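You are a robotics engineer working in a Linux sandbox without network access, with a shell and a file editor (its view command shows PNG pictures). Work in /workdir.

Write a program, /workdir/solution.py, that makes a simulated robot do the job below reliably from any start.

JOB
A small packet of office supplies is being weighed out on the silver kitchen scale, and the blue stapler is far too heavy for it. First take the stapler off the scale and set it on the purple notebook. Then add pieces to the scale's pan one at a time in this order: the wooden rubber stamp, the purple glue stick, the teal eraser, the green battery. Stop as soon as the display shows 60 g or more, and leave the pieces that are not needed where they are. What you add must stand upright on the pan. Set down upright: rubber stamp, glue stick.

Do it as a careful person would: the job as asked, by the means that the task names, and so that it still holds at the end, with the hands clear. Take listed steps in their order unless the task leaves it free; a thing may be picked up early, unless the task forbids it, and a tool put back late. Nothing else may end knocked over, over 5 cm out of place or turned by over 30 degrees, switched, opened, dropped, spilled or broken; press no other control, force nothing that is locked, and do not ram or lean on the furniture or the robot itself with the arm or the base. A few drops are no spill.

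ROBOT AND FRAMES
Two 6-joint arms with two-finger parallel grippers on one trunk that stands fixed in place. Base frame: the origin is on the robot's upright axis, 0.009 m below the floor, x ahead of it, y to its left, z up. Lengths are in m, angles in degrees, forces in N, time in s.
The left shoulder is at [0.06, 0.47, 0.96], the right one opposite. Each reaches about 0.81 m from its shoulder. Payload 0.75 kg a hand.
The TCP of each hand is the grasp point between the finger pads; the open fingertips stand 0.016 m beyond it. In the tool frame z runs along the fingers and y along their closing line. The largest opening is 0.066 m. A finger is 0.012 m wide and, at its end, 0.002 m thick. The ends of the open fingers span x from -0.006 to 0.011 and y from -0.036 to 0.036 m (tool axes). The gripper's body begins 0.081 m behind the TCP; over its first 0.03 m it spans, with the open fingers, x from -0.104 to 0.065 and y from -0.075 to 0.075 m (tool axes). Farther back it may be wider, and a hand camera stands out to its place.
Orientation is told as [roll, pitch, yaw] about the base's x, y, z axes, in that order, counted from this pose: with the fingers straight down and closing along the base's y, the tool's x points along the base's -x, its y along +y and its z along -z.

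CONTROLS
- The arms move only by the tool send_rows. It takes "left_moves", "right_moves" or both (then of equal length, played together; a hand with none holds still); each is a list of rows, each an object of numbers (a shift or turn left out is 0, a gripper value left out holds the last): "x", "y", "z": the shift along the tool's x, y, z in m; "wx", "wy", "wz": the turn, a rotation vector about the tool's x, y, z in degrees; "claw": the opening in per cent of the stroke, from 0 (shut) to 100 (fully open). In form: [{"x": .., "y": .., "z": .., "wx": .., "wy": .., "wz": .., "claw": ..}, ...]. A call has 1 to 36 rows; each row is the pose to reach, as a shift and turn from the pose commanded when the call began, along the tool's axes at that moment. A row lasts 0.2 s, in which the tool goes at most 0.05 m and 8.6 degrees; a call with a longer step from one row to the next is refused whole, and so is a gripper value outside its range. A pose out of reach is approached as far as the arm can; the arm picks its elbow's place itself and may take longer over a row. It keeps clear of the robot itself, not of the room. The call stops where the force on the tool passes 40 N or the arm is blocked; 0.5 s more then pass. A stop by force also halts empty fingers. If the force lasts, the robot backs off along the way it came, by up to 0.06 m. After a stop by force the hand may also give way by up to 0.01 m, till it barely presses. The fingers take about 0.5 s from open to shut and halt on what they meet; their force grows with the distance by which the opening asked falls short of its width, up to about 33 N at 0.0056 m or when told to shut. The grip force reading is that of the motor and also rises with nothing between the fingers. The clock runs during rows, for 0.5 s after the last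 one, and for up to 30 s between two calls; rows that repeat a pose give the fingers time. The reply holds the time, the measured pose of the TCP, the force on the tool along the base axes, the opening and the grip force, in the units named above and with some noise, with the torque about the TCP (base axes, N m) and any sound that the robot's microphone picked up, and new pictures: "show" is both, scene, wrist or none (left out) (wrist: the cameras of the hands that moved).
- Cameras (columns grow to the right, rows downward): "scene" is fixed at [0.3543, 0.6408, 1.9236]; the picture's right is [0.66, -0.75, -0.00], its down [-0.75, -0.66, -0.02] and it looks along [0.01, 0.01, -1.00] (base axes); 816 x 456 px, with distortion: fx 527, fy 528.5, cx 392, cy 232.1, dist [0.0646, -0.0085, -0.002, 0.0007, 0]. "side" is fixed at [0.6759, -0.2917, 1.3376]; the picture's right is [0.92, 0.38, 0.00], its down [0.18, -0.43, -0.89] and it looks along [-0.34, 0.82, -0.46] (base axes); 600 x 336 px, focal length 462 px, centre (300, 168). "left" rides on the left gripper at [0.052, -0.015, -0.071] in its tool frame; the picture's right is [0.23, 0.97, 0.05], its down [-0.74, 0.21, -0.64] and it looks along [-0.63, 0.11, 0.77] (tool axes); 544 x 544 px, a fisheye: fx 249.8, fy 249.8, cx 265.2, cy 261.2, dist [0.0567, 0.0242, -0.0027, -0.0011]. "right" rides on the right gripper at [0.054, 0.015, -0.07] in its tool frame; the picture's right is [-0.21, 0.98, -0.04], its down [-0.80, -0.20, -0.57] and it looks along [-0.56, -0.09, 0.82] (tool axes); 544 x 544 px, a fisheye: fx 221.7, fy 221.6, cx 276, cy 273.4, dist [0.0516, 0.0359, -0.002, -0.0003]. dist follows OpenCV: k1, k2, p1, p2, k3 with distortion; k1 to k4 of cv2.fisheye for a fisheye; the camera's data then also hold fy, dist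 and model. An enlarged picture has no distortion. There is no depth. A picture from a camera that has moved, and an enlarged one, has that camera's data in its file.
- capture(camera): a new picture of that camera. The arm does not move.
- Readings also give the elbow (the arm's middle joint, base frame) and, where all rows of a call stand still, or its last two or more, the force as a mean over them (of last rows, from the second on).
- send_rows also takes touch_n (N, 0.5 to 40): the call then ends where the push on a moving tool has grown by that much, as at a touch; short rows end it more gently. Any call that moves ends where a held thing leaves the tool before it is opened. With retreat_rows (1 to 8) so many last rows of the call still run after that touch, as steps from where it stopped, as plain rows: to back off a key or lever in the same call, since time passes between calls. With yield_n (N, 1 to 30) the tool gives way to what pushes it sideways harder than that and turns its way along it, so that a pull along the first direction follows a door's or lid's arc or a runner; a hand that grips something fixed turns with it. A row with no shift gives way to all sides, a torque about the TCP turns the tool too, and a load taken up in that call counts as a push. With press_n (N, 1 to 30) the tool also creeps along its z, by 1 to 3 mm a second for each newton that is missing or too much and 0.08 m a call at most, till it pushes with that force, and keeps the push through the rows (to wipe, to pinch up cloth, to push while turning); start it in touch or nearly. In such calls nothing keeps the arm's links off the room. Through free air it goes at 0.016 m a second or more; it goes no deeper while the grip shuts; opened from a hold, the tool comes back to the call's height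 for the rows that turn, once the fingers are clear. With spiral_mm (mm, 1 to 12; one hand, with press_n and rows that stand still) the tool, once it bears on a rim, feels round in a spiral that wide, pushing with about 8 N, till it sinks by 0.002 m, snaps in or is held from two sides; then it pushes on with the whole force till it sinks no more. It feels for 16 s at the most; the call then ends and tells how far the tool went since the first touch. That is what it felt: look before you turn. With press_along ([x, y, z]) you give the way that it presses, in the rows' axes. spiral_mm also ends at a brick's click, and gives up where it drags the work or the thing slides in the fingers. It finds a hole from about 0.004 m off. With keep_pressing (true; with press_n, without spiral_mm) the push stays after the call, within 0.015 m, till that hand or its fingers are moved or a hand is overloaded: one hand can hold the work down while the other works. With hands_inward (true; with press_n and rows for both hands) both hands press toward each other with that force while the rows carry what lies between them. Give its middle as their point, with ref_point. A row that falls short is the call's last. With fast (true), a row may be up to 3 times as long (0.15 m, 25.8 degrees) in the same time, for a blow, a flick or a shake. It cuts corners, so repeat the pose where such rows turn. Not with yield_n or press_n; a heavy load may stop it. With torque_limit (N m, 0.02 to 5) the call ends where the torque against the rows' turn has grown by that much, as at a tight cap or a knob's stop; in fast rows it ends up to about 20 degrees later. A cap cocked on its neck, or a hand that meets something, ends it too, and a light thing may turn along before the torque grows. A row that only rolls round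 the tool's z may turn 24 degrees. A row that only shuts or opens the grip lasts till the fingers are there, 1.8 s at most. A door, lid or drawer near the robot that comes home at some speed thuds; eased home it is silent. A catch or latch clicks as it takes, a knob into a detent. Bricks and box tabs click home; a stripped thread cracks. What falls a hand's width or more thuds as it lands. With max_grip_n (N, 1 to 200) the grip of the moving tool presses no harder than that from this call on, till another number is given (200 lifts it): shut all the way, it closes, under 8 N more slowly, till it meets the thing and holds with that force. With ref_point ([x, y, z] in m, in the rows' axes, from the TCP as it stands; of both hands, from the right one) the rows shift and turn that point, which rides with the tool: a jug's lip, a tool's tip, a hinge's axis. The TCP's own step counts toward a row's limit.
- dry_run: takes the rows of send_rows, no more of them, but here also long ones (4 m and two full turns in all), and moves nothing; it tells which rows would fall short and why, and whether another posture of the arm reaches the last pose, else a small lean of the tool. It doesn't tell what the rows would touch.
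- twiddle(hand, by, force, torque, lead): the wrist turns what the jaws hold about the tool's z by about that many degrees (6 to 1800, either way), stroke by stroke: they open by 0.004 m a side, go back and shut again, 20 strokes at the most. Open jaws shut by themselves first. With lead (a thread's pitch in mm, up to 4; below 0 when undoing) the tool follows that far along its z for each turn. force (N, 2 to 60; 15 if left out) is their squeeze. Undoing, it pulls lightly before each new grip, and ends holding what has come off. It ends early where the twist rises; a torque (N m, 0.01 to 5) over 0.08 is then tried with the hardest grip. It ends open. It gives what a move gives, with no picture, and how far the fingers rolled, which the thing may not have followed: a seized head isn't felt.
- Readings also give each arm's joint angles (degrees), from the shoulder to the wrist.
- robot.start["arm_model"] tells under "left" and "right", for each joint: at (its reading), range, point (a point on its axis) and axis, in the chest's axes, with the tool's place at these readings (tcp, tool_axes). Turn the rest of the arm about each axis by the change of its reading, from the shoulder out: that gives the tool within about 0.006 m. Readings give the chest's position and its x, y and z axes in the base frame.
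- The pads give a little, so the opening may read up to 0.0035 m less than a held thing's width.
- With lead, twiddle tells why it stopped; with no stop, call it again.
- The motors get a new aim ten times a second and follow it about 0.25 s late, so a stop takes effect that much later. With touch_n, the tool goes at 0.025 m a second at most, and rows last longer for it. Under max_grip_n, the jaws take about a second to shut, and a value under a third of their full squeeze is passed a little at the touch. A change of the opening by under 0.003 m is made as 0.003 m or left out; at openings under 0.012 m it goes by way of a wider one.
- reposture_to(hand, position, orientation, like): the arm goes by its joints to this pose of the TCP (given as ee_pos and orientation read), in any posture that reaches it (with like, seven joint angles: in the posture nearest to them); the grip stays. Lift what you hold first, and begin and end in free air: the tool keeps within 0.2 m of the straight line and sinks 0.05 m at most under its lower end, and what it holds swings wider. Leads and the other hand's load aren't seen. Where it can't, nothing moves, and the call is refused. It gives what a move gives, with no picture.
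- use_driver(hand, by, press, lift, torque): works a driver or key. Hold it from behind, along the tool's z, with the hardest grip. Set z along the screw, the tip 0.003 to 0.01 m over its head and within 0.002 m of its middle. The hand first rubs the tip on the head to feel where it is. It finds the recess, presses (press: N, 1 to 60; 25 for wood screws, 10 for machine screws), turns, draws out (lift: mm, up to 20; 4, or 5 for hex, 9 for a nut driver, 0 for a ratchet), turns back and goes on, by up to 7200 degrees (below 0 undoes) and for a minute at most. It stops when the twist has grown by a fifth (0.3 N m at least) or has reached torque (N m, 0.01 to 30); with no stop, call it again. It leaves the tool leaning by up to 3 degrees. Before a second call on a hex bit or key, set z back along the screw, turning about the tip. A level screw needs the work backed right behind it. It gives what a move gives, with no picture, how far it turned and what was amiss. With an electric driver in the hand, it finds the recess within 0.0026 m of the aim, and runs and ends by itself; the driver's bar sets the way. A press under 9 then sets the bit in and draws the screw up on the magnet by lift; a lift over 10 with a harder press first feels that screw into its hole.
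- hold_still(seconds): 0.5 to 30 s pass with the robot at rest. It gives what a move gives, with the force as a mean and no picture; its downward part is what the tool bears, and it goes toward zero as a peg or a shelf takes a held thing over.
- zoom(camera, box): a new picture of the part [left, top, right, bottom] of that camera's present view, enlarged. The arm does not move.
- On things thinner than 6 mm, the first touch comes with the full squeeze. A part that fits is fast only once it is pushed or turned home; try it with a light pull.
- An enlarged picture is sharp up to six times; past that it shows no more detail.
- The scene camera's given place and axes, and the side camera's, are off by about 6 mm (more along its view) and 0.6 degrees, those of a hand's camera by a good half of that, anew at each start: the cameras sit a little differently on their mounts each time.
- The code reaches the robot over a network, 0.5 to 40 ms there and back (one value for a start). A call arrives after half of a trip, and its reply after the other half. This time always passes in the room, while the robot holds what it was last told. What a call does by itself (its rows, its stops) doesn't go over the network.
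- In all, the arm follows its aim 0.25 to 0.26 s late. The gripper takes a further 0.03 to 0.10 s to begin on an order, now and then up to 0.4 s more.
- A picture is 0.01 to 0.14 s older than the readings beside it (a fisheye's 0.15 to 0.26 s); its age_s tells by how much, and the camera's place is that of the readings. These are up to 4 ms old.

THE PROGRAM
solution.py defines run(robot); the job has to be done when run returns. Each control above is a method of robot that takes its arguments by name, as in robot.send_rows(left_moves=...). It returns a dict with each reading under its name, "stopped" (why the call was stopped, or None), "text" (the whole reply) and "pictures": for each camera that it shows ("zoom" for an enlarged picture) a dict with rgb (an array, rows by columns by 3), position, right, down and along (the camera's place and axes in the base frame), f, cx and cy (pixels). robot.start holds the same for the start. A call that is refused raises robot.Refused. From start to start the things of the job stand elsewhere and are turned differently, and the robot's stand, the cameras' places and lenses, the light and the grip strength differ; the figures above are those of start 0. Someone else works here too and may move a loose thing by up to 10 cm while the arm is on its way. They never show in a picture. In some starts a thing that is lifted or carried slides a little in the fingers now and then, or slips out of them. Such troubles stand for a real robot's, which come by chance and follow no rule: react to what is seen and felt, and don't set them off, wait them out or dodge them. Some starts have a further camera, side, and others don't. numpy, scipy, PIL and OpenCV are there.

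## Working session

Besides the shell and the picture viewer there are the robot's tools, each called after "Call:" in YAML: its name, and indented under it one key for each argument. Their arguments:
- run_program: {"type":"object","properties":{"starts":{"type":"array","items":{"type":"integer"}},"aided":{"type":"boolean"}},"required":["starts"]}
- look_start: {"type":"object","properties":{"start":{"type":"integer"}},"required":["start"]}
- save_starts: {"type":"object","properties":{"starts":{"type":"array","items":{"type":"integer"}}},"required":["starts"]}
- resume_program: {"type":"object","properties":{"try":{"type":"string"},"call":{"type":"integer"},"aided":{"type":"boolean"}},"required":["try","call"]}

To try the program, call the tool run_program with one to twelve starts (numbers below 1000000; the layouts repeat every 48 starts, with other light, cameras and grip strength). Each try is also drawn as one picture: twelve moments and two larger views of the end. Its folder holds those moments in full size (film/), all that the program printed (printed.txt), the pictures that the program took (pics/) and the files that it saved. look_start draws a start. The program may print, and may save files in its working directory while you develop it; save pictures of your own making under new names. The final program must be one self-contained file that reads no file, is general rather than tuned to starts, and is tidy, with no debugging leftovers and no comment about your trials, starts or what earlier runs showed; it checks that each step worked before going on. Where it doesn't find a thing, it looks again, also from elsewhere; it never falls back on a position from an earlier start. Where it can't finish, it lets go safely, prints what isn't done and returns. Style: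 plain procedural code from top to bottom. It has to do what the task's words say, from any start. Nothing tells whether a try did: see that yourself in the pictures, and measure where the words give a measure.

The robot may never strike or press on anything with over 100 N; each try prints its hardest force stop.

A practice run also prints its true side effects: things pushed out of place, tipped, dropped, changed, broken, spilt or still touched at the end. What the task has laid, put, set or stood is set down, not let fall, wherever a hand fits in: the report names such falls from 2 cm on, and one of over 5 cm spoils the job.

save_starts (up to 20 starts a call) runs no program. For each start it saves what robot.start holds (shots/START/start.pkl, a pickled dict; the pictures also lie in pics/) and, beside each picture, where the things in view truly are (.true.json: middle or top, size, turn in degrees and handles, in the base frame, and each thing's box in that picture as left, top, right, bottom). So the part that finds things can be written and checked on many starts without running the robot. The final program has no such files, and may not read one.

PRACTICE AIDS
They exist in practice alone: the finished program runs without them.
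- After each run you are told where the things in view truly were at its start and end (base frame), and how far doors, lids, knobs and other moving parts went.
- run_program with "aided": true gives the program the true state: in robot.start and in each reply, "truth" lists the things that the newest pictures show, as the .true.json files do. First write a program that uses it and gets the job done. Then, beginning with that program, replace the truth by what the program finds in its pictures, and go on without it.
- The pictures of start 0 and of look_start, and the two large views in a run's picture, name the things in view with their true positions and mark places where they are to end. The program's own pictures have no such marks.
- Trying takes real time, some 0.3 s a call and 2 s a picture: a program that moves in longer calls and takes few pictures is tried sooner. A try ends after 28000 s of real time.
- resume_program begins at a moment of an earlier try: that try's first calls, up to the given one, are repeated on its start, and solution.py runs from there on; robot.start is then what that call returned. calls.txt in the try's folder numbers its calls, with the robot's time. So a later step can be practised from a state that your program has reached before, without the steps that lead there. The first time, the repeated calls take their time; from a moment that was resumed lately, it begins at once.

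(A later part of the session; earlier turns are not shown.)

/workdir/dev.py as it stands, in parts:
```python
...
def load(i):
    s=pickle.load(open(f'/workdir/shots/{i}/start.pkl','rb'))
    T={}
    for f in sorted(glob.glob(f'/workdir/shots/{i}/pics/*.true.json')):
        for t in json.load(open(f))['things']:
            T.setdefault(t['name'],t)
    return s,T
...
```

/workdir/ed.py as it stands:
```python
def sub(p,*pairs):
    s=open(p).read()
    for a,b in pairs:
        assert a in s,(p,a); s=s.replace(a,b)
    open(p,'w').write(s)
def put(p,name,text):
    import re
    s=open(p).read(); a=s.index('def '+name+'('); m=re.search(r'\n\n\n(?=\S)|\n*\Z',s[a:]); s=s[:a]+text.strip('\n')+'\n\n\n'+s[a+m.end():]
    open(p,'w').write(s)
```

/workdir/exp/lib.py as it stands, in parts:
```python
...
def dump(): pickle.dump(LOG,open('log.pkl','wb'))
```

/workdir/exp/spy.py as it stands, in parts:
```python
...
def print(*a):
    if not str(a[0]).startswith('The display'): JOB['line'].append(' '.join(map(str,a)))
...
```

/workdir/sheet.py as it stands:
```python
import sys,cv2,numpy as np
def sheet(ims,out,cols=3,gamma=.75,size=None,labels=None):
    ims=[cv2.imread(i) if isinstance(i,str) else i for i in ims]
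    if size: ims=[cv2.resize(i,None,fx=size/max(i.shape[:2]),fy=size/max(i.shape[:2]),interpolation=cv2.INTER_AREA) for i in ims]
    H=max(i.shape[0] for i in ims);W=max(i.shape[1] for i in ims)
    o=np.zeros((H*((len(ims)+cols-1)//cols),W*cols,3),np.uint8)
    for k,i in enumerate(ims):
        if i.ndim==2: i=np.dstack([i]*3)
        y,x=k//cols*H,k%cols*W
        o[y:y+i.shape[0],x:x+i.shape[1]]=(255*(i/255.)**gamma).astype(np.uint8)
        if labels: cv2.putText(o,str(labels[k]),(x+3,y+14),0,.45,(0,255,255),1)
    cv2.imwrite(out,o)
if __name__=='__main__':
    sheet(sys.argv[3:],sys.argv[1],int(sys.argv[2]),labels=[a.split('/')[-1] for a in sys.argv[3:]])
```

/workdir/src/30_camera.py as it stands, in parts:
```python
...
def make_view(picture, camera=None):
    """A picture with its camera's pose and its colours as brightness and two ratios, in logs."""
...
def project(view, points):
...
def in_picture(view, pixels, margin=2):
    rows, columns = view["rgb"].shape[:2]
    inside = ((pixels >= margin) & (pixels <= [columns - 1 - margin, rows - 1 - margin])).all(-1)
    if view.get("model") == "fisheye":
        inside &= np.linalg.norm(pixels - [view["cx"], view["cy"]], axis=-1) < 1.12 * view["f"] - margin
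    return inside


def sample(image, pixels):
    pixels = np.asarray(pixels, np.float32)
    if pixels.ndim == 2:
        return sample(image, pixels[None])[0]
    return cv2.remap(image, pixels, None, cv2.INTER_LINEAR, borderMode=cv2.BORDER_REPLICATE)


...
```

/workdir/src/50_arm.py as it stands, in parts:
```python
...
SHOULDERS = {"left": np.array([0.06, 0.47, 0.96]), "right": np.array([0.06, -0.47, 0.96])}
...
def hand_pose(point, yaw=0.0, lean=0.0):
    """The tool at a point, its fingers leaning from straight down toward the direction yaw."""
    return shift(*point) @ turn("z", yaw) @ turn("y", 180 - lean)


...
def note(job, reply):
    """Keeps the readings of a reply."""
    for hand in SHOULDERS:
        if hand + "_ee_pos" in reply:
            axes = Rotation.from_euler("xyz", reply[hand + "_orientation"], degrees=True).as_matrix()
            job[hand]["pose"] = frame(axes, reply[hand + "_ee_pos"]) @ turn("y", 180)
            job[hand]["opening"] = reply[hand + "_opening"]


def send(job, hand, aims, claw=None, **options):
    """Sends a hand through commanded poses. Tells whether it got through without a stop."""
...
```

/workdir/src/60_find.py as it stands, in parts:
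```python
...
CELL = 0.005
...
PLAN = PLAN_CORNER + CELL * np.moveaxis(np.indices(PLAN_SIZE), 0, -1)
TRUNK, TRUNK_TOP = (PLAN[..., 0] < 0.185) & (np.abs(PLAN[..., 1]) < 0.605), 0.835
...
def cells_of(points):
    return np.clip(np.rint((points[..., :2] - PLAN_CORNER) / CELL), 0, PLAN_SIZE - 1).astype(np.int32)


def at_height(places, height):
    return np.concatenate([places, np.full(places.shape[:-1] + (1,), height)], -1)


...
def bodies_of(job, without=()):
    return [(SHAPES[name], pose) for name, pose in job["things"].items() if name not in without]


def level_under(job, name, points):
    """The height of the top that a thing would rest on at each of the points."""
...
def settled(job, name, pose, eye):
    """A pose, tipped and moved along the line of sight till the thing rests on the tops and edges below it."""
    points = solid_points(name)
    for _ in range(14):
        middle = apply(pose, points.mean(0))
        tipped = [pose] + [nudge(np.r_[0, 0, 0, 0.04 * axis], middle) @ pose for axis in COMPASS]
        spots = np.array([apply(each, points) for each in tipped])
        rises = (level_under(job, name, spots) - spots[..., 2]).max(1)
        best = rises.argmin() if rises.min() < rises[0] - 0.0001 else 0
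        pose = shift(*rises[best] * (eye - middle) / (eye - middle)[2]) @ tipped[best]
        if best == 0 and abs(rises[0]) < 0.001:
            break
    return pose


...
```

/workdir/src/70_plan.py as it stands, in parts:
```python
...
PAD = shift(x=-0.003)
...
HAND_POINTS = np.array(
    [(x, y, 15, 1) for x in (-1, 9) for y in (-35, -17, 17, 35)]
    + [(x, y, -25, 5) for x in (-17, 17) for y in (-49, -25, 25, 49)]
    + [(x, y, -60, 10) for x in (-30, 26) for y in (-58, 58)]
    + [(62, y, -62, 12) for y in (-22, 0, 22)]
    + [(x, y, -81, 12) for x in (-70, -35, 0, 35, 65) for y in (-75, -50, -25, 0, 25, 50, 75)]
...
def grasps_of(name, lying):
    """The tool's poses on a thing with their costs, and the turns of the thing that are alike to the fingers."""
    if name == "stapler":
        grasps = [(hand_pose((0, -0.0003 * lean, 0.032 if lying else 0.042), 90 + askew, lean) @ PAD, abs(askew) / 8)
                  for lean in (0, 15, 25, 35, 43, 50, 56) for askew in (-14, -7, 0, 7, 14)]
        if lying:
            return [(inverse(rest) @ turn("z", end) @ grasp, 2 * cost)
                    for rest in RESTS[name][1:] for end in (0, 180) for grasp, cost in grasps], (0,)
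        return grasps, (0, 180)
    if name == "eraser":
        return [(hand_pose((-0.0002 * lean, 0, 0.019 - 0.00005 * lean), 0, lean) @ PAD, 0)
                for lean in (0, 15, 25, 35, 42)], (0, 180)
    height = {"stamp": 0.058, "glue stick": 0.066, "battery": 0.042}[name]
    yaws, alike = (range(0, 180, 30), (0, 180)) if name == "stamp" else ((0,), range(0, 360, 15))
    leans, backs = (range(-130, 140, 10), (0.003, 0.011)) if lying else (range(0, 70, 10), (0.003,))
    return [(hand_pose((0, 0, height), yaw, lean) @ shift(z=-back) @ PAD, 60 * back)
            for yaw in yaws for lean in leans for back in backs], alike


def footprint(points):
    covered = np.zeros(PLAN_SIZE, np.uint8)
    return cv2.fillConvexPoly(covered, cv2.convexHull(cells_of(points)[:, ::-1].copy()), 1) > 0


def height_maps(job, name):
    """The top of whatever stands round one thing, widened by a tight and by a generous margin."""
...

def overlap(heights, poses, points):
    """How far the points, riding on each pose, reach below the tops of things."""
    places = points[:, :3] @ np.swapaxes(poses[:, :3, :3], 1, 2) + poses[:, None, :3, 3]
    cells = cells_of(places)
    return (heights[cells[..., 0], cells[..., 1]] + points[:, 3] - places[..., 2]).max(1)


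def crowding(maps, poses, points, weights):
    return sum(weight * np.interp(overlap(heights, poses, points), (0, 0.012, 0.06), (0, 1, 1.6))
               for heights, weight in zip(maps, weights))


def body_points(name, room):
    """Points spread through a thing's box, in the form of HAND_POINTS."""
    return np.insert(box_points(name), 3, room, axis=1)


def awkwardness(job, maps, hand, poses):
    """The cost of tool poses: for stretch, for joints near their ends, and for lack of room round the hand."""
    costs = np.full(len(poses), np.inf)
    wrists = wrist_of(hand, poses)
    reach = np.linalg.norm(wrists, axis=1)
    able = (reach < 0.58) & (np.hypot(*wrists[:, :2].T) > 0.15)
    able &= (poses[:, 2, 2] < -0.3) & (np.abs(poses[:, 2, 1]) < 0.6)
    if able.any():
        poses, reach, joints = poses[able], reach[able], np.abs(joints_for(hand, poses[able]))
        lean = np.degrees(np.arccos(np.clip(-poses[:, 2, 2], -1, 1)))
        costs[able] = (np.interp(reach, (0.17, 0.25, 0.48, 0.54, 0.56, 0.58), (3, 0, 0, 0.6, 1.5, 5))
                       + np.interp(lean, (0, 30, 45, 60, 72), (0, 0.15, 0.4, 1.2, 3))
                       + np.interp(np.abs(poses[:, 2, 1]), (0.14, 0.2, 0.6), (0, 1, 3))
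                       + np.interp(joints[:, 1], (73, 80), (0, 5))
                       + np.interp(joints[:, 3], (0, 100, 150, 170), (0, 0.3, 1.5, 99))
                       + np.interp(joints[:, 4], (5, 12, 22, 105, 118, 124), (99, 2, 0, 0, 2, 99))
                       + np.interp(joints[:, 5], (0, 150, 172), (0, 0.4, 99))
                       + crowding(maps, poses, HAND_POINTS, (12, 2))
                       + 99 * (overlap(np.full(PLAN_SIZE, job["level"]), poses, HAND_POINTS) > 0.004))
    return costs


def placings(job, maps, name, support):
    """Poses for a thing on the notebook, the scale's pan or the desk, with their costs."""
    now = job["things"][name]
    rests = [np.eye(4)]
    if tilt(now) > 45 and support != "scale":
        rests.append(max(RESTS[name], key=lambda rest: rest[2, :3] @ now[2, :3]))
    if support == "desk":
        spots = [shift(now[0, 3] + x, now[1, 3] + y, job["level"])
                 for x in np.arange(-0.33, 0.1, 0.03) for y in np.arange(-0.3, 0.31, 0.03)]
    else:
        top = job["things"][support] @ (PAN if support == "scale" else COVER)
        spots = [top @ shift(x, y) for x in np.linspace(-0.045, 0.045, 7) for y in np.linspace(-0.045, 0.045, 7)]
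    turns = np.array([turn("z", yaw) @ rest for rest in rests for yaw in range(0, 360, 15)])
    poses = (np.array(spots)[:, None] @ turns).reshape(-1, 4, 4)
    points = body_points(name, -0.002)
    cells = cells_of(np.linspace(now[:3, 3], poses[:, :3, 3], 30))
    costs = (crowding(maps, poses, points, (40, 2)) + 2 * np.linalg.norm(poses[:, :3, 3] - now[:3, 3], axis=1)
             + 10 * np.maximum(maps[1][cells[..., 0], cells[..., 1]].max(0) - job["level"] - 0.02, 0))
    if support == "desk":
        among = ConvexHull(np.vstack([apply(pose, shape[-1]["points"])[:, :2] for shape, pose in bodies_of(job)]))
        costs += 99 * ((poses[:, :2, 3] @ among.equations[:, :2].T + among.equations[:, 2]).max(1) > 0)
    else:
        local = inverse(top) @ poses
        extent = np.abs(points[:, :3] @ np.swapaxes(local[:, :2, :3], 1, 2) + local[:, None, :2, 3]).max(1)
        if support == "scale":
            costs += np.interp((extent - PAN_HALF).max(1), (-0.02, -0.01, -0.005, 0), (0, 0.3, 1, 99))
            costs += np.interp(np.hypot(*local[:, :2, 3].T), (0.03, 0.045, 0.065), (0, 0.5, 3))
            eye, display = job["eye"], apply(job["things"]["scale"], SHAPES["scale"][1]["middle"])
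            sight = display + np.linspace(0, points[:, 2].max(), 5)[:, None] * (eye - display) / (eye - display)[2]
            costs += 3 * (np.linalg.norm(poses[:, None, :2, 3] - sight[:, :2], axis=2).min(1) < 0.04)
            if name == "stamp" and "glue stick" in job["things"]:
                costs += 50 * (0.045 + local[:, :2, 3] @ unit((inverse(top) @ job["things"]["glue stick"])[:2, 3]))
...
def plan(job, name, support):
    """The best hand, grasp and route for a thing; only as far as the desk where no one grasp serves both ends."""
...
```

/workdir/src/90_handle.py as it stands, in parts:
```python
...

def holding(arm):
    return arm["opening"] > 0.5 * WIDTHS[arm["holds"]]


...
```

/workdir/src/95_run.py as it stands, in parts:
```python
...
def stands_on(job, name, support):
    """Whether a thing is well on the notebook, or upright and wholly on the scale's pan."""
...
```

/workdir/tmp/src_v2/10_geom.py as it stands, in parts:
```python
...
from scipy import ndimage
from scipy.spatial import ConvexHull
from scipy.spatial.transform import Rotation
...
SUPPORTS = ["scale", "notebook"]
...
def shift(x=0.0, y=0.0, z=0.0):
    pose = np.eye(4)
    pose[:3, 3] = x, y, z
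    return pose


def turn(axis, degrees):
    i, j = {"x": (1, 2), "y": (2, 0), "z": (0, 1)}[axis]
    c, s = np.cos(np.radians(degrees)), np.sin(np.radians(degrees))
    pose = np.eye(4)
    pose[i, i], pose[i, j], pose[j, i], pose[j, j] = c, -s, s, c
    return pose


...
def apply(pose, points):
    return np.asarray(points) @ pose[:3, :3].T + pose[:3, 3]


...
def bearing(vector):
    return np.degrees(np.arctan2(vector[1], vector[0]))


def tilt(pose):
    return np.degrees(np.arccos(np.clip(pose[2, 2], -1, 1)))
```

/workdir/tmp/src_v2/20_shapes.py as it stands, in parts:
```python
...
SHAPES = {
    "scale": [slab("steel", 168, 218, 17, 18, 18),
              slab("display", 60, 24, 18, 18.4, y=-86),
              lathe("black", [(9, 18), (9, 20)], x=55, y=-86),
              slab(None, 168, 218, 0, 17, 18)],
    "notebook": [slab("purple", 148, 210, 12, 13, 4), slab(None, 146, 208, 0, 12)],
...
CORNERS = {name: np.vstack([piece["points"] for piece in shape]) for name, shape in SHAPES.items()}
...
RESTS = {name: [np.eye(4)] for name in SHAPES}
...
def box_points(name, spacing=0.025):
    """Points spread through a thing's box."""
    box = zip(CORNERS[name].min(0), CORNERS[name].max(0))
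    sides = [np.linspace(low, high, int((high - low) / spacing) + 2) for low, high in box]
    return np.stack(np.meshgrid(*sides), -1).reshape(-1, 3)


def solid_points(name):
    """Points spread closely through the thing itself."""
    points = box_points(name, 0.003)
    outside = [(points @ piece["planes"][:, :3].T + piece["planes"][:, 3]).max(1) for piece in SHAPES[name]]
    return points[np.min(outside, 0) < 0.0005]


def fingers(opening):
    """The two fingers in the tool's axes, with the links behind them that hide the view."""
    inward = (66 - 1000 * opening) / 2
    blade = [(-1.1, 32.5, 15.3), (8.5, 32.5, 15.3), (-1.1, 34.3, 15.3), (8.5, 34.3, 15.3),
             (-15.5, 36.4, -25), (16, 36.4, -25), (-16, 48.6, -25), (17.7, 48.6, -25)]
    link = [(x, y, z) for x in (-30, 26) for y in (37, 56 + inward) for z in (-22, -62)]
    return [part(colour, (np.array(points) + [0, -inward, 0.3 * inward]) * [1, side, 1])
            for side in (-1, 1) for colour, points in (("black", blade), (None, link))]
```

View /workdir/tmp/a.png

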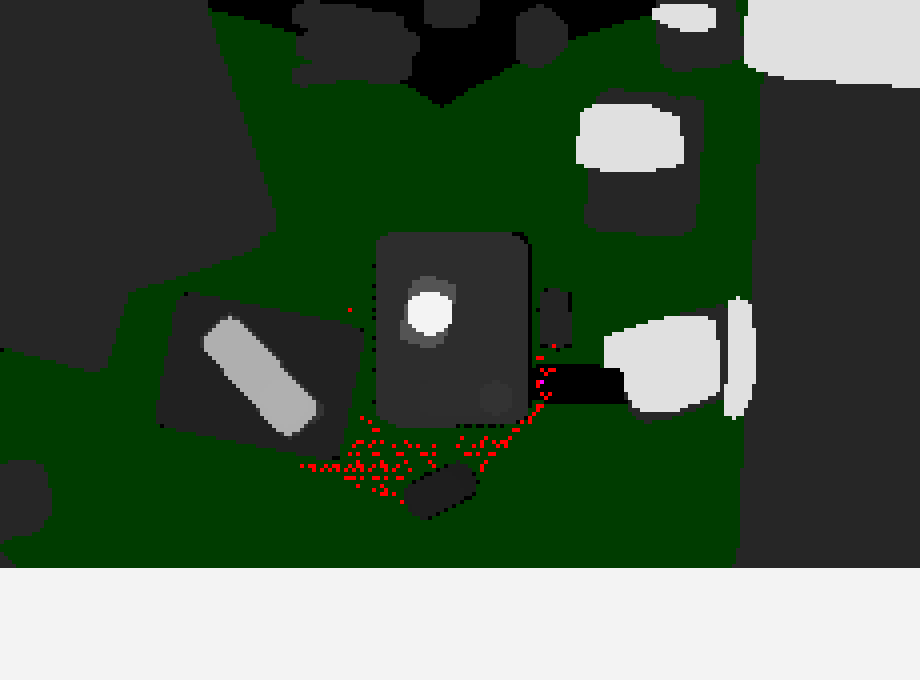

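```bash
cd /workdir && cat > tmp/states.py <<'EOF'
from dev import *
out=[]
for d in sorted(glob.glob('runs/01[123]_*')+glob.glob('runs/022_*')):
    L=pickle.load(open(d+'/log.pkl','rb')); eye=np.array(L[0][3]['pictures']['scene']['position']); got=set()
    for t,m,k,r in L:
        if 'survey' not in r or r.get('bare') is None: continue
        job=dict(r['survey'],clutter=r['clutter'].astype(np.float32),bare=r['bare'],eye=eye)
        if not {'scale','notebook','stapler','stamp','glue stick'}<=set(job['things']): continue
        name=next((n for n,s in(('stapler','notebook'),('stamp','scale'),('glue stick','scale')) if not stands_on(job,n,s)),None)
        if name and name not in got: got.add(name); out.append((d[-3:],name,job))
pickle.dump(out,open('tmp/states.pkl','wb')); print(len(out))
EOF
python -c "exec(open('tmp/states.py').read())"
cat > tmp/fallen.py <<'EOF'
from dev import *
import sys,time
name=next(n for n in SHAPES if n.startswith(sys.argv[1])); N=int(sys.argv[2]); sup='notebook' if name=='stapler' else 'scale'
res=[]; T=[]
def depth(job,w): return 1000*overlap(w['maps'][0],w['route'][[0,-1]],HAND_POINTS).max()
for tag,n,job0 in pickle.load(open('tmp/states.pkl','rb')):
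    if n!=name or (len(sys.argv)>3 and tag not in sys.argv[3:]): continue
    rng=np.random.default_rng(int(tag)); line=[]
    for trial in range(max(N,1)):
        job=dict(job0,things=dict(job0['things']),missed=[],halted=[])
        if N:
            a=job['things'][name][:3,3]; b=job['things'][sup][:3,3]; del job['things'][name]
            H=np.where(TRUNK,1,job['clutter'])+0.0
            for nm,p in job['things'].items():
                if nm not in SUPPORTS: H=H+footprint(apply(p,CORNERS[nm]))
            for _ in range(999):
                c=a+rng.random()*(b-a)+rng.normal(size=3)*0.04
                P=shift(*c[:2],level_under(job,name,c))@turn('z',rng.random()*360)@RESTS[name][rng.integers(1,len(RESTS[name]))]
                pts=apply(P,box_points(name,0.01)); ce=cells_of(pts)
                if np.ptp(level_under(job,name,pts))==0 and H[ce[:,0],ce[:,1]].max()==0: break
            job['things'][name]=P
        s=''; ok=False; worst=0
        for step in range(3):
            t=time.time(); w=plan(job,name,sup); T.append(time.time()-t)
            if w is None: s+='-'; break
            d=depth(job,w); worst=max(worst,d); s+='%s%.0f%s'%(w['hand'][0],w['cost'],'(%.0f)'%d if d>0 else '')
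            if w['direct']: ok=True; break
            job['things'][name]=w['route'][-1]@w['held']; job['halted'].append(name)
        res.append((ok,worst)); line.append(s)
    print(tag,' '.join(line),end=' | ',flush=True)
res=np.array(res); print('\n',name,len(res),'clean',((res[:,0]>0)&(res[:,1]<=6)).sum(),'collide',(res[:,1]>6).sum(),'none',(res[:,0]==0).sum(),'time mean %.1f max %.1f'%(np.mean(T),max(T)))
EOF
export OMP_NUM_THREADS=1 OPENBLAS_NUM_THREADS=1
(for n in stapler stamp glue; do python -c "exec(open('tmp/fallen.py').read())" $n 0; done > tmp/f0.txt 2>&1 &  python -c "exec(open('tmp/fallen.py').read())" glue 2; wait; cat tmp/f0.txt)
```

```text
94
106 r15(4) r14(3) | 107 r14(3) r7 | 109 l9l6 l14(2)l6 | 110 r13(3) r15(2)r7 | 111 r13r6 r6 | 113 r7 r17(4)r6 | 114 r7 r5 | 115 r13(3) r7 | 116 r15(2)r9 r17(5) | 117 r12 r13(3) | 118 r16l8 r11(3) | 119 r14l7 r10 | 120 r6 r23(13) | 121 r25l11 r24(38) | 122 r5 r8r6 | 123 r26(10)r7 r21(12) | 125 r14(5) r9 | 126 r11(3) r12(2)r6 | 127 l10 - | 128 r14(3) - | 129 r23(9) r6 | 130 r21(3)r6 r11r6 | 131 r11r8 r10 | 144 l9l6 l8l6 | 145 r23(3)r8 r10r7 | 146 r14(3) r9r6 | 147 r24(11)r7 r13(2)r12(3) | 148 l12(3) l9 | 149 l10 r13(3) | 150 r29(19) r15 | 151 l11l7 l16(3)l15(7) | 
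 glue stick 62 clean 52 collide 8 none 2 time mean 0.3 max 0.4
106 l3 | 107 l4 | 109 l2 | 110 l4 | 111 r5 | 113 l3 | 114 r6 | 115 l5 | 116 l3 | 117 l4 | 118 l4 | 119 l5 | 120 l7 | 121 l5 | 122 r6 | 123 l7 | 124 r10 | 125 r4 | 126 r4 | 127 l3 | 128 l4 | 129 l8 | 130 r7 | 131 l6 | 144 l2 | 145 l8 | 146 l5 | 147 l6 | 148 l2 | 149 l3 | 150 l9 | 151 l2 | 
 stapler 32 clean 32 collide 0 none 0 time mean 0.2 max 0.4
106 l4 | 107 l4 | 109 l3 | 110 l3 | 111 r3 | 113 l5 | 114 r4 | 115 l5 | 116 l3 | 117 r3 | 118 l4 | 119 l6 | 120 r5 | 121 l4 | 122 l6 | 123 l5 | 125 r5 | 126 r4 | 127 l3 | 128 l4 | 129 l6 | 130 r4 | 131 r5 | 144 l3 | 145 l6 | 146 l5 | 147 l9 | 148 l4 | 149 l3 | 150 r7 | 151 l3 | 
 stamp 31 clean 31 collide 0 none 0 time mean 0.2 max 0.4
106 r3 | 107 r3 | 109 l2 | 110 r4 | 111 r2 | 113 r3 | 114 r2 | 115 r4 | 116 r3 | 117 r2 | 118 r3 | 119 r2 | 120 r2 | 121 r4 | 122 r2 | 123 r8 | 125 r2 | 126 r2 | 127 l6 | 128 r2 | 129 r3 | 130 r2 | 131 r5 | 144 l3 | 145 r5 | 146 r2 | 147 r4 | 148 l3 | 149 l3 | 150 r9 | 151 l1 | 
 glue stick 31 clean 31 collide 0 none 0 time mean 0.0 max 0.1
```

```bash
cd /workdir && cat > tmp/bare.py <<'EOF'
from dev import *
ims=[];lab=[]
for tag,n,job in pickle.load(open('tmp/states.pkl','rb')):
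    if n!='stapler': continue
    d=sorted(glob.glob('runs/01[123]_start'+tag)+glob.glob('runs/022_start'+tag))[-1]; L=pickle.load(open(d+'/log.pkl','rb'))
    pic=next(r['pictures']['scene'] for t,m,k,r in L if m=='capture' and k['camera']=='scene'); v=make_view(pic)
    px=project(v,at_height(PLAN,job['level'])); im=(sample(v['rgb'],px)*in_picture(v,px)[...,None])[...,::-1].copy()
    im=np.clip(im*1.4,0,255).astype(np.uint8)
    hull=footprint(np.vstack([apply(p,CORNERS[k]) for k,p in job['things'].items()])); near=ndimage.distance_transform_edt(~hull)*CELL<0.10
    ok=near&ndimage.binary_erosion(job['bare'],iterations=4)
    im[ok&~ndimage.binary_erosion(ok)]=(0,255,0)
    c=cells_of(job['things']['scale'][:3,3]); im=np.pad(im,((100,100),(100,100),(0,0)))[c[0]+10:c[0]+150,c[1]+20:c[1]+190][::-1,::-1]
    ims.append(cv2.resize(np.ascontiguousarray(im),(200,165))); lab.append(tag)
rows=[np.hstack(ims[i:i+8]) for i in range(0,32,8)]; cv2.imwrite('tmp/a.png',np.vstack(rows))
EOF
python -c "exec(open('tmp/bare.py').read())"
```

```text
(no output)
```

View /workdir/tmp/a.png

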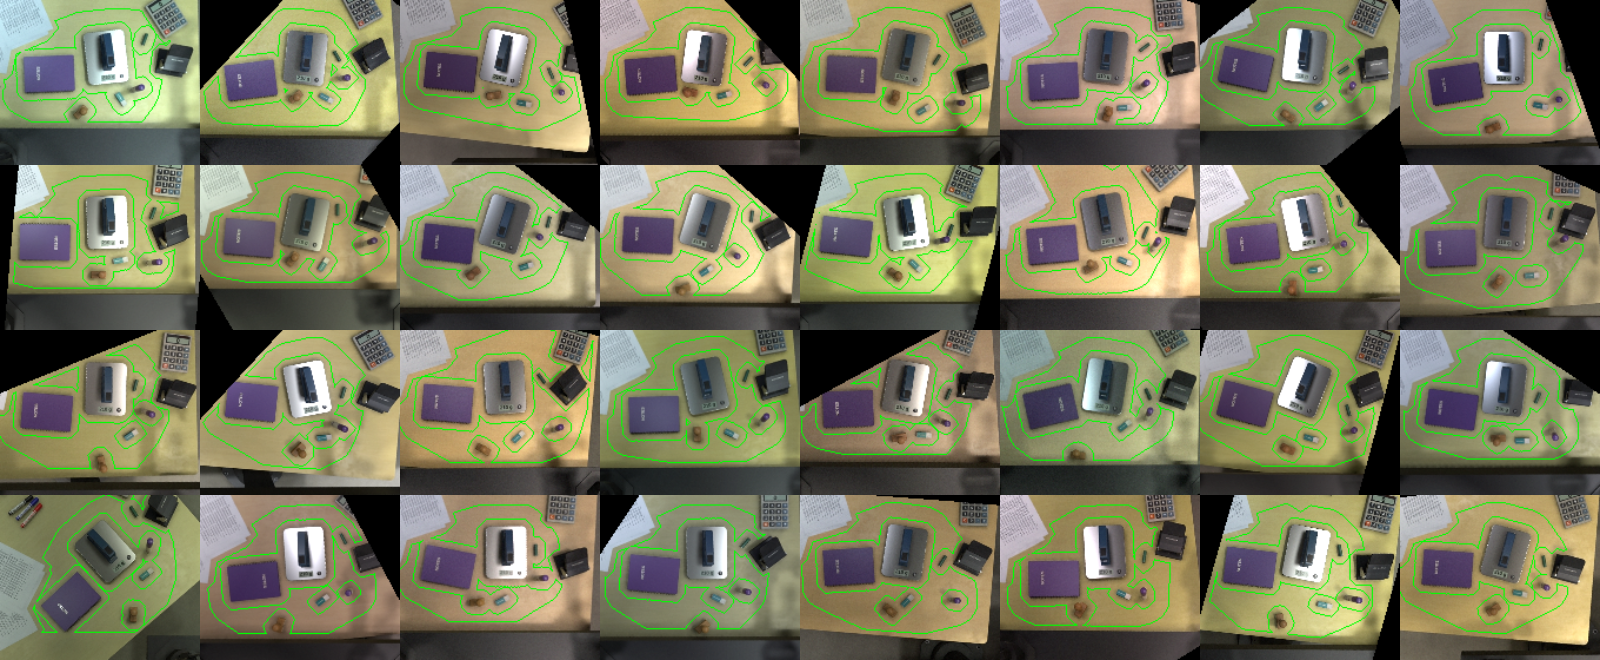

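```bash
cd /workdir && python - <<'EOF'
from ed import *
sub('src/70_plan.py',
 ('''    height = {"stamp": 0.058, "glue stick": 0.066, "battery": 0.042}[name]
''','''    heights = {"stamp": [0.058], "glue stick": [0.066, 0.036] if lying else [0.066], "battery": [0.042]}[name]
'''),
 ('''    return [(hand_pose((0, 0, height), yaw, lean) @ shift(z=-back) @ PAD, 60 * back)
            for yaw in yaws for lean in leans for back in backs], alike
''','''    return [(hand_pose((0, 0, height), yaw, lean) @ shift(z=-back) @ PAD, 60 * back + 40 * (heights[0] - height))
            for height, yaw, lean, back in product(heights, yaws, leans, backs)], alike
'''),
 ('''def overlap(''','''def surely_desk(job):
    """The cells among the things, and the bare ones near them that are well away from any edge."""
    among = footprint(np.vstack([apply(pose, CORNERS[name]) for name, pose in job["things"].items()]))
    away = CELL * ndimage.distance_transform_edt(~among)
    return among | ((away < 0.1) & ndimage.binary_erosion(job["bare"] | (away < 0.02), iterations=6))


def overlap('''),
 ('''        among = ConvexHull(np.vstack([apply(pose, shape[-1]["points"])[:, :2] for shape, pose in bodies_of(job)]))
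        costs += 99 * ((poses[:, :2, 3] @ among.equations[:, :2].T + among.equations[:, 2]).max(1) > 0)
''','''        costs += 99 * (overlap(np.where(surely_desk(job), 0, np.inf), poses, points) > 0)
'''),
 ('''for x in np.arange(-0.33, 0.1, 0.03) for y in np.arange(-0.3, 0.31, 0.03)]''','''for x in np.arange(-0.33, 0.16, 0.03) for y in np.arange(-0.3, 0.31, 0.03)]'''),
 ('''                       + crowding(maps, poses, HAND_POINTS, (12, 2))
''','''                       + crowding(maps, poses, HAND_POINTS, (12, 2))
                       + 99 * (overlap(maps[0], poses, HAND_POINTS) > 0.012)
'''))
EOF
export OMP_NUM_THREADS=1 OPENBLAS_NUM_THREADS=1
(for n in stapler stamp; do python -c "exec(open('tmp/fallen.py').read())" $n 2; done > tmp/f0.txt 2>&1 &  python -c "exec(open('tmp/fallen.py').read())" glue 4; wait; cat tmp/f0.txt)
cat > tmp/replan.py <<'EOF'
from dev import *
import sys,time
run,idx,name=sys.argv[1:4]
d=sorted(glob.glob(f'runs/*{run}'))[-1]; L=pickle.load(open(d+'/log.pkl','rb'))
r=L[int(idx)-1][3]; job=dict(r['survey'],clutter=r['clutter'],bare=r['bare'],missed=[],halted=[],eye=np.array(L[0][3]['pictures']['scene']['position']))
for _ in range(3):
    t=time.time(); b=plan(job,name,'notebook' if name=='stapler' else 'scale')
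    print('%.1fs'%(time.time()-t), b and (b['hand'],round(b['cost'],1),round(180-tilt(b['route'][0])),round(180-tilt(b['route'][-1])),(b['route'][-1]@b['held'])[:3,2:].T.ravel()))
    if not b or b['direct']: break
    job['things'][name]=b['route'][-1]@b['held']; job['halted'].append(name)
EOF
python -c "exec(open('tmp/replan.py').read())" 022_start146 123 'glue stick'
```

```text
106 r15(4) l12r7 l12r7 l13r7 | 107 r14(3) r7 r12r5 r7 | 109 l9l7 l10 l8 l8l7 | 110 r10 r14(3)r7 - r16(3)r7 | 111 r10r6 r6 r10 r10r6 | 113 r7 r14r6 l11 r11r7 | 114 r7 r5 r12r6 r9r6 | 115 r11r6 r7 r8r6 r6 | 116 r14r3 r17(5) r9r6 - | 117 r12 r13(3) r9r7 r12 | 118 r11r6 r11(3) r11r6 r13(3) | 119 r9r6 r10 r18(3)l7 - | 120 r6 r25(11) r11 r11r6 | 121 r14l7 - r7 r25(11)r6 | 122 r5 r8r5 l6 r5 | 123 l24(5)r8 r17(3) - r16(4) | 125 r13(3) r9 r10 r6 | 126 r11(3) r12r5 r8r5 r10r6 | 127 l10 r22(3)l7 l18(2)r8 l13r8 | 128 r14(3) - - r5 | 129 r17(3)r7 r6 r9r6 r11l8 | 130 r10 r10r6 r8r5 r6 | 131 r10r7 r10 r8 r9 | 144 l9l6 l8l6 l9 l14(3) | 145 r14r8 r9r7 r15(2)r6 r7 | 146 r13(2)r7 r8r5 r5 r7 | 147 r16r7 r10 r11 r8 | 148 l12(3) l9 l14(2)l7 - | 149 l10 r13(3) r13(2)r7 - | 150 r22(4)r12 r15 - r17r12 | 151 l11 l16(3)l15(7) l7 l8l6 | 
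 glue stick 124 clean 111 collide 3 none 10 time mean 1.3 max 2.0
106 l5 l7 | 107 l3 l6 | 109 l4 l4 | 110 l3 l9 | 111 l10(1) l3 | 113 l3 l3 | 114 r12 l9 | 115 l3 l6 | 116 l5 l6 | 117 l7 l5 | 118 l3 l5 | 119 l7 l6 | 120 l11 l10 | 121 r16l5 l3 | 122 r10 r10 | 123 l7 l9 | 124 r14l4 r12l4 | 125 r7 l7 | 126 r7 r8 | 127 l5 l5 | 128 l3 l3 | 129 l3 l3 | 130 r12 r10 | 131 r10 l3 | 144 l5 l3 | 145 l3 l3 | 146 l9 l5 | 147 l8 l18 | 148 l4 l4 | 149 l5 l6 | 150 l4 l14 | 151 l3 l4 | 
 stapler 64 clean 64 collide 0 none 0 time mean 0.4 max 0.7
106 l18l9 r8 | 107 l14l7 r10 | 109 l6 l8 | 110 r7 l6 | 111 r9 - | 113 l6 l9 | 114 - r13(3) | 115 r8 l20(7) | 116 l13(4) r15(4) | 117 r8 r19(8) | 118 l6 l20(4) | 119 - - | 120 l7 - | 121 - - | 122 l11l9 l14l9 | 123 r10 l23(6) | 125 r8r6 - | 126 - - | 127 l8l6 - | 128 r20(6) r16(5) | 129 l10r10 l25(6) | 130 r9 - | 131 - r8 | 144 l11l6 - | 145 - - | 146 r9(0) - | 147 r30(7) r15(4) | 148 - l6 | 149 - l11 | 150 l10l9 l10 | 151 l6 l9 | 
 stamp 62 clean 38 collide 5 none 19 time mean 2.3 max 4.2
1.5s ('right', np.float64(11.1), 10, 10, array([ 1.   , -0.   ,  0.   ,  0.255, -0.124,  0.752]))
1.7s ('right', np.float64(7.4), 30, 60, array([-0.   , -0.   ,  1.   ,  0.48 , -0.043,  0.757]))
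```

```bash
cd /workdir && python - <<'EOF'
s=open('tmp/fallen.py').read()
s=s.replace("if w is None: s+='-'; break","if w is None: s+='-'; BAD.append((tag,job)); break").replace("res=[]; T=[]","res=[]; T=[]; BAD=[]")
s=s.replace("    print(tag,' '.join(line),end=' | ',flush=True)\n","    if len(sys.argv)>3: print(tag,' '.join(line),end=' | ',flush=True)\n")
s+="pickle.dump(BAD,open('tmp/bad_%s.pkl'%name[:5].strip(),'wb'))\n"
open('tmp/fallen.py','w').write(s)
EOF
cat > tmp/why.py <<'EOF'
from dev import *
import sys
name=next(n for n in SHAPES if n.startswith(sys.argv[1])); ims=[]
for tag,job in pickle.load(open('tmp/bad_%s.pkl'%name[:5].strip(),'rb')):
    maps=height_maps(job,name); P=job['things'][name]
    grasps,alike=grasps_of(name,True); starts=np.array([P@turn('z',y) for y in alike])
    goals,gc=placings(job,maps,name,'scale'); stops,sc=placings(job,maps,name,'desk')
    A=np.full(len(stops),np.inf); B=A.copy(); T=S=np.inf
    for hand in SHOULDERS:
        for g,e in grasps:
            t=awkwardness(job,maps,hand,starts@g).min()+e; s=(awkwardness(job,maps,hand,goals@g)+gc).min()+e; T=min(T,t); S=min(S,s)
            if min(t,s)<30:
                h=awkwardness(job,maps,hand,stops@g); A=np.minimum(A,t+h+sc); B=np.minimum(B,h+s)
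    print(tag,P[:2,3],'tilt %.0f dir %.0f'%(tilt(P),bearing(P[:3,2])),'take %.1f set %.1f to-stop %.1f from-stop %.1f both %.1f'%(T,S,A.min(),B[np.array([tilt(x)>9 for x in stops])].min(),(A+B).min()),'reach',np.round([np.linalg.norm(apply(P,(0,0,.058))-s) for s in SHOULDERS.values()],2))
EOF
export OMP_NUM_THREADS=1 OPENBLAS_NUM_THREADS=1
( (python -c "exec(open('tmp/fallen.py').read())" stamp 2; python -c "exec(open('tmp/why.py').read())" stamp) > tmp/f0.txt 2>&1 &  python -c "exec(open('tmp/fallen.py').read())" glue 4;  python -c "exec(open('tmp/why.py').read())" glue; wait; cat tmp/f0.txt)
```

```text
 glue stick 124 clean 111 collide 3 none 10 time mean 1.5 max 2.9
110 [0.571 0.   ] tilt 90 dir -174 take 20.2 set 1.4 to-stop 37.9 from-stop 2.7 both 40.8 reach [0.68 0.67]
116 [ 0.365 -0.097] tilt 90 dir 4 take 110.9 set 1.5 to-stop 125.9 from-stop 3.7 both 129.7 reach [0.69 0.55]
119 [0.486 0.023] tilt 90 dir -56 take 123.4 set 1.0 to-stop 125.3 from-stop 2.5 both 128.2 reach [0.7  0.67]
121 [ 0.509 -0.098] tilt 90 dir -179 take 14.9 set 1.5 to-stop 119.9 from-stop 3.1 both 122.4 reach [0.72 0.57]
123 [ 0.569 -0.139] tilt 90 dir -135 take 11.0 set 2.5 to-stop 124.2 from-stop 3.7 both 127.9 reach [0.82 0.58]
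128 [0.437 0.012] tilt 90 dir -38 take 122.8 set 0.8 to-stop 126.4 from-stop 2.6 both 129.2 reach [0.68 0.64]
128 [ 0.462 -0.113] tilt 90 dir -125 take 4.2 set 1.0 to-stop 116.8 from-stop 2.7 both 119.8 reach [0.76 0.52]
148 [0.534 0.179] tilt 90 dir -104 take 122.9 set 1.8 to-stop 126.6 from-stop 3.5 both 130.3 reach [0.61 0.77]
149 [0.463 0.114] tilt 90 dir -30 take 18.5 set 1.0 to-stop inf from-stop 3.6 both inf reach [0.62 0.74]
150 [ 0.493 -0.037] tilt 90 dir -28 take 18.5 set 3.2 to-stop 20.1 from-stop 5.2 both 28.6 reach [0.74 0.66]

 stamp 62 clean 38 collide 5 none 19 time mean 2.8 max 4.6
Traceback (most recent call last):
  File "<string>", line 1, in <module>
    exec(open('tmp/why.py').read())
    ~~~~^^^^^^^^^^^^^^^^^^^^^^^^^^^
  File "<string>", line 14, in <module>
ValueError: zero-size array to reduction operation minimum which has no identity
111 [ 0.479 -0.127] tilt 90 dir 32 take 0.6 set 1.8 to-stop 15.0 from-stop 3.1 both 22.3 reach [0.75 0.62]
```

```bash
cd /workdir && python - <<'EOF'
from ed import *
sub('src/70_plan.py',
 ('''        rests.append(max(RESTS[name], key=lambda rest: rest[2, :3] @ now[2, :3]))
''','''        lying = max(RESTS[name], key=lambda rest: abs(rest[2, :3] @ now[2, :3]))
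        rests += [lying, lying @ turn("z", 180)]
'''),
 ('''    """Points spread through a thing's box, in the form of HAND_POINTS."""
    return np.insert(box_points(name), 3, room, axis=1)
''','''    """A few points all over a thing, in the form of HAND_POINTS."""
    return np.insert(SPARSE[name], 3, room, axis=1)
'''))
sub('src/20_shapes.py',
 ('''def fingers(''','''SOLID = {name: solid_points(name) for name in SHAPES}
SPARSE = {name: SOLID[name][KDTree(SOLID[name]).query(box_points(name))[1]] for name in SHAPES}


def fingers('''))
sub('src/10_geom.py',('import ConvexHull','import ConvexHull, KDTree'))
sub('src/60_find.py',('points = solid_points(name)','points = SOLID[name]'))
sub('tmp/why.py',("for x in stops])].min()","for x in stops])].min(initial=999)"))
EOF
python - <<'EOF'
from dev import *
for n in SHAPES: print(n,len(SOLID[n]),len(SPARSE[n]),1000*SPARSE[n].min(0),1000*SPARSE[n].max(0),1000*CORNERS[n].max(0),[round(1000*apply(r,SPARSE[n])[:,2].min(),1) for r in RESTS[n]])
EOF
export OMP_NUM_THREADS=1 OPENBLAS_NUM_THREADS=1
( (python -c "exec(open('tmp/fallen.py').read())" stamp 2; python -c "exec(open('tmp/why.py').read())" stamp) > tmp/f0.txt 2>&1 &  python -c "exec(open('tmp/fallen.py').read())" glue 4;  python -c "exec(open('tmp/why.py').read())" glue; wait; cat tmp/f0.txt)
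```

```text
scale 29684 160 [ -84. -109.    0.] [ 84. 109.  20.] [ 84. 109.  20.] [np.float64(0.0)]
notebook 20818 140 [ -74. -105.    0.] [ 74. 105.  13.] [ 74. 105.  13.] [np.float64(0.0)]
stapler 7312 84 [-19. -75.   0.] [19.  75.  56.2] [19.  75.  56.2] [np.float64(0.0), np.float64(2.3), np.float64(2.3)]
stamp 2312 60 [-31.    -13.173   0.   ] [31.    13.173 74.519] [31.  16.1 77.5] [np.float64(0.0), np.float64(2.8), np.float64(0.0)]
glue stick 2260 20 [-9.489 -9.489  0.   ] [ 9.489  9.489 94.061] [12.2 12.2 97. ] [np.float64(0.0), np.float64(2.7)]
eraser 1107 16 [-30.854 -11.104   0.   ] [30.854 11.104 12.   ] [30.854 11.104 12.   ] [np.float64(0.0)]
battery 432 12 [-4.32 -4.32  0.  ] [ 4.32  4.32 49.5 ] [ 7.2  7.2 49.5] [np.float64(0.0), np.float64(2.9)]

 glue stick 124 clean 113 collide 5 none 6 time mean 1.9 max 4.1
110 [0.571 0.   ] tilt 90 dir -174 take 20.2 set 1.4 to-stop 21.0 from-stop 2.6 both 24.4 reach [0.68 0.67]
116 [ 0.365 -0.097] tilt 90 dir 4 take 110.9 set 1.5 to-stop 125.2 from-stop 3.2 both 129.0 reach [0.69 0.55]
119 [0.486 0.023] tilt 90 dir -56 take 123.4 set 1.0 to-stop 125.3 from-stop 2.5 both 128.2 reach [0.7  0.67]
128 [0.437 0.012] tilt 90 dir -38 take 122.8 set 0.8 to-stop 126.4 from-stop 2.6 both 129.0 reach [0.68 0.64]
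148 [0.534 0.179] tilt 90 dir -104 take 122.9 set 1.7 to-stop 126.6 from-stop 3.1 both 129.9 reach [0.61 0.77]
150 [ 0.493 -0.037] tilt 90 dir -28 take 18.5 set 2.8 to-stop 19.1 from-stop 3.9 both 26.4 reach [0.74 0.66]

 stamp 62 clean 57 collide 3 none 2 time mean 3.4 max 5.4
119 [0.465 0.017] tilt 108 dir -22 take 9.7 set 2.0 to-stop 117.3 from-stop 4.9 both 125.9 reach [0.68 0.68]
125 [ 0.282 -0.06 ] tilt 108 dir -75 take 110.3 set 2.6 to-stop 120.4 from-stop 5.3 both 126.5 reach [0.66 0.47]
```

```bash
cd /workdir && python - <<'EOF'
from ed import *
sub('src/70_plan.py',
 ('extent = np.abs(points[:, :3] @ np.swapaxes','extent = np.abs(box_points(name) @ np.swapaxes'))
sub('src/50_arm.py',
 ('''            job[hand]["opening"] = reply[hand + "_opening"]
''','''            job[hand].update(opening=reply[hand + "_opening"], squeeze=reply[hand + "_grip_force"])
'''))
sub('src/90_handle.py',
 ('''def holding(arm):
    return''','''def holding(job, hand):
    """Whether the thing is still between the fingers. A grip that has gone slack is shut again first."""
    arm = job[hand]
    if arm["squeeze"] < 3:
        send(job, hand, [arm["aim"]] * 2, claw=0)
    return'''),
 ('holding(arm)','holding(job, hand)'))
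EOF
grep -n "holding" src/*.py exp/{spy,drop,paths}.py; ./mk.sh exp/spy.py; export OMP_NUM_THREADS=1 OPENBLAS_NUM_THREADS=1; for n in stapler stamp glue; do python -c "exec(open('tmp/fallen.py').read())" $n 0; done;  python -c "exec(open('tmp/fallen.py').read())" stapler 2
```

```text
src/90_handle.py:6:def holding(job, hand):
src/90_handle.py:70:        if not move(job, hand, [as_read(arm, pose) for pose in poses], 0.014, 0.005) or not holding(job, hand):
src/90_handle.py:102:        if not holding(job, hand):
src/90_handle.py:123:    if name and holding(job, hand):

 stapler 32 clean 32 collide 0 none 0 time mean 0.4 max 0.6

 stamp 31 clean 31 collide 0 none 0 time mean 0.3 max 1.0

 glue stick 31 clean 31 collide 0 none 0 time mean 0.1 max 0.2

 stapler 64 clean 64 collide 0 none 0 time mean 1.0 max 1.7
```

Call:
resume_program:
  try: "022_start146"
  call: 114

```text
start 146: the program ran to its end; ended at 279 s after 135 calls; force stops 0; side effects: none; picture: runs/023_start146/film.png
truly, at the start (base frame, m): stapler middle [0.52, -0.008, 0.785], turned -90.0 degrees; notebook middle [0.439, 0.233, 0.757], turned -11.0 degrees; rubber stamp middle [0.294, 0.112, 0.79], turned 97.0 degrees; kitchen scale pan top [0.52, -0.008, 0.769], turned -90.0 degrees; glue stick middle [0.392, -0.14, 0.799], turned -132.0 degrees; kitchen scale tare button middle [0.416, -0.063, 0.77], slid to -0.0 (shut 0.0, open 0.002); eraser middle [0.302, 0.005, 0.757], turned -63.0 degrees; stapler arm middle [0.513, -0.008, 0.808], turned to -0.0 degrees (shut 0.0, open 6.0); punch lever middle [0.462, -0.278, 0.817], turned to -0.0 degrees (shut 0.0, open 30.0); punch pins middle [0.431, -0.288, 0.793], slid to -0.0 (shut 0.0, open 0.008); battery middle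 [0.512, -0.136, 0.758], turned -89.0 degrees; kitchen scale middle [0.502, -0.008, 0.76], turned -90.0 degrees; hole punch middle [0.454, -0.281, 0.774], turned -72.0 degrees; clear key middle [0.649, -0.199, 0.766], slid to -0.0 (shut 0.0, open 0.002); zero key middle [0.647, -0.226, 0.766], slid to -0.0 (shut 0.0, open 0.002); equals key middle [0.644, -0.253, 0.766], slid to -0.0 (shut 0.0, open 0.002)
truly, at the end (base frame, m): stapler middle [0.442, 0.231, 0.78], turned -48.0 degrees; notebook middle [0.439, 0.233, 0.757], turned -11.0 degrees; rubber stamp middle [0.521, 0.022, 0.808], turned 167.0 degrees; kitchen scale pan top [0.52, -0.008, 0.769], turned -90.0 degrees; glue stick middle [0.506, -0.037, 0.817], turned 54.0 degrees; punch pins middle [0.431, -0.288, 0.793], slid to -0.0 (shut 0.0, open 0.008); punch lever middle [0.462, -0.278, 0.817], turned to -0.0 degrees (shut 0.0, open 30.0); hole punch middle [0.454, -0.281, 0.774], turned -72.0 degrees; stapler arm middle [0.437, 0.226, 0.803], turned to -0.0 degrees (shut 0.0, open 6.0)
truly, parts that move: kitchen scale tare button slides from 0 (shut) to 2 (open) mm: -0 at the start, -0 to -0 on the way, -0 at the end; stapler arm turns from 0 (shut) to 6 (open) degrees: -0 at the start, -0 to -0 on the way, -0 at the end; punch lever turns from 0 (shut) to 30 (open) degrees: -0 at the start, -0 to -0 on the way, -0 at the end; punch pins slides from 0 (shut) to 8 (open) mm: -0 at the start, -0 to -0 on the way, -0 at the end; clear key slides from 0 (shut) to 2 (open) mm: -0 at the start, -0 to -0 on the way, -0 at the end; zero key slides from 0 (shut) to 2 (open) mm: -0 at the start, -0 to -0 on the way, -0 at the end; equals key slides from 0 (shut) to 2 (open) mm: -0 at the start, -0 to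 -0 on the way, -0 at the end; one key slides from 0 (shut) to 2 (open) mm: -0 at the start, -0 to -0 on the way, -0 at the end
=45 | stamp l3 g1 =45 | glue  r12 g0 glue  r6 g1 =85 | Done.
```

```bash
cd /workdir && sed -n '/PLAN glue/,$p' runs/023_start146/trace.txt | cut -c1-200
```

```text
 49 PLAN glue stick right c11.5 lean 20 to [303 -46 752]
 52 look r 0.80 [-11  -9  -9] [-2  1  4] sight glue stick 0.99 [0 1]
 54 look r 0.73 [-11 -11 -11] [-2  0  4] sight glue stick 0.98 [0 0]
 56 look r 0.63 [-10 -12 -11] [-2  0  4] sight glue stick 0.97 [0 0]
 59 look r 0.21 [-10 -12 -11] [-2  0  4]
 61 look r 0.29 [-10 -12 -11] [-2  0  4] held 0.95 0.95/0.95 tilt 90 h 29 o 23.4 sup 0.48/61
 63 look r 0.50 [-10 -11 -12] [-2  0  4] held 0.95 1.00/1.00 tilt 90 h 43 o 23.4 sup 0.73/102
 65 look r 0.41 [ -9 -12 -12] [-2  0  4] held 0.95 1.00/1.00 tilt 90 h 31 o 23.4 sup 0.61/49
 67 look r 0.39 [ -9 -12 -12] [-2  0  4] held 0.95 1.00/1.00 tilt 90 h 26 o 23.4 sup 0.48/46
 73 lowered gap 0.1
 88 survey True L0.739 sl93 ne100 sp88 sm69 ge98 es66 bt53 bt52 bt0 bt0  scale[491 -13] noteb[431 229] stapl[431 226] stamp[511  17] glue [301 -47]L erase[290   1] batte[ 477 -142]L
 88 PLAN glue stick right c6.1 lean 40 to [495 -43 757]
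 91 look r 0.86 [-7 -9 -9] [0 1 5] sight glue stick 0.99 [0 0]
 93 look r 0.94 [-5 -9 -8] [1 1 5] sight glue stick 1.00 [0 0]
 95 look r 0.95 [-4 -9 -8] [0 1 5] sight glue stick 0.98 [-1  0]
 98 look r 0.76 [-3 -9 -8] [0 1 5]
101 look r 0.86 [-3 -9 -8] [1 1 5] held 0.79 0.78/0.78 tilt 90 h 27 o 23.7 sup 0.90/79
104 look r 0.94 [ -5 -10  -9] [0 1 5] held 0.79 0.83/0.83 tilt 85 h 42 o 23.7 sup 0.97/80
106 look r 0.88 [ -7 -10 -10] [0 1 5] held 0.79 0.88/0.88 tilt 72 h 36 o 23.7 sup 0.93/44
108 look r 0.96 [ -8  -9 -10] [0 0 5] held 0.79 1.00/1.00 tilt 56 h 32 o 23.7 sup 0.92/64
110 look r 0.81 [ -7  -9 -11] [-1  0  5] held 0.79 0.97/0.97 tilt 36 h 42 o 23.4 sup 0.78/100
112 look r 0.89 [ -7  -9 -11] [-1 -1  5] held 0.79 1.00/1.00 tilt 18 h 40 o 23.4 sup 0.86/116
114 look r 0.86 [ -7 -10 -11] [ 0 -1  5] held 0.79 0.95/0.95 tilt 0 h 40 o 23.4 sup 0.88/85 sight scale 0.88 [0 0]
116 look r 0.85 [ -7 -10 -11] [ 0 -1  5] held 0.79 0.89/0.89 tilt 0 h 29 o 23.4 sup 0.87/89
121 lowered gap 1.2
135 survey True L0.739 sl93 ne100 sp92 sm67 ge98 es67 bt53 bt53 bt0  scale[491 -13] noteb[431 229] stapl[431 226] stamp[511  17] glue [496 -43] erase[290   1] batte[ 477 -142]L
136 weigh 85
```

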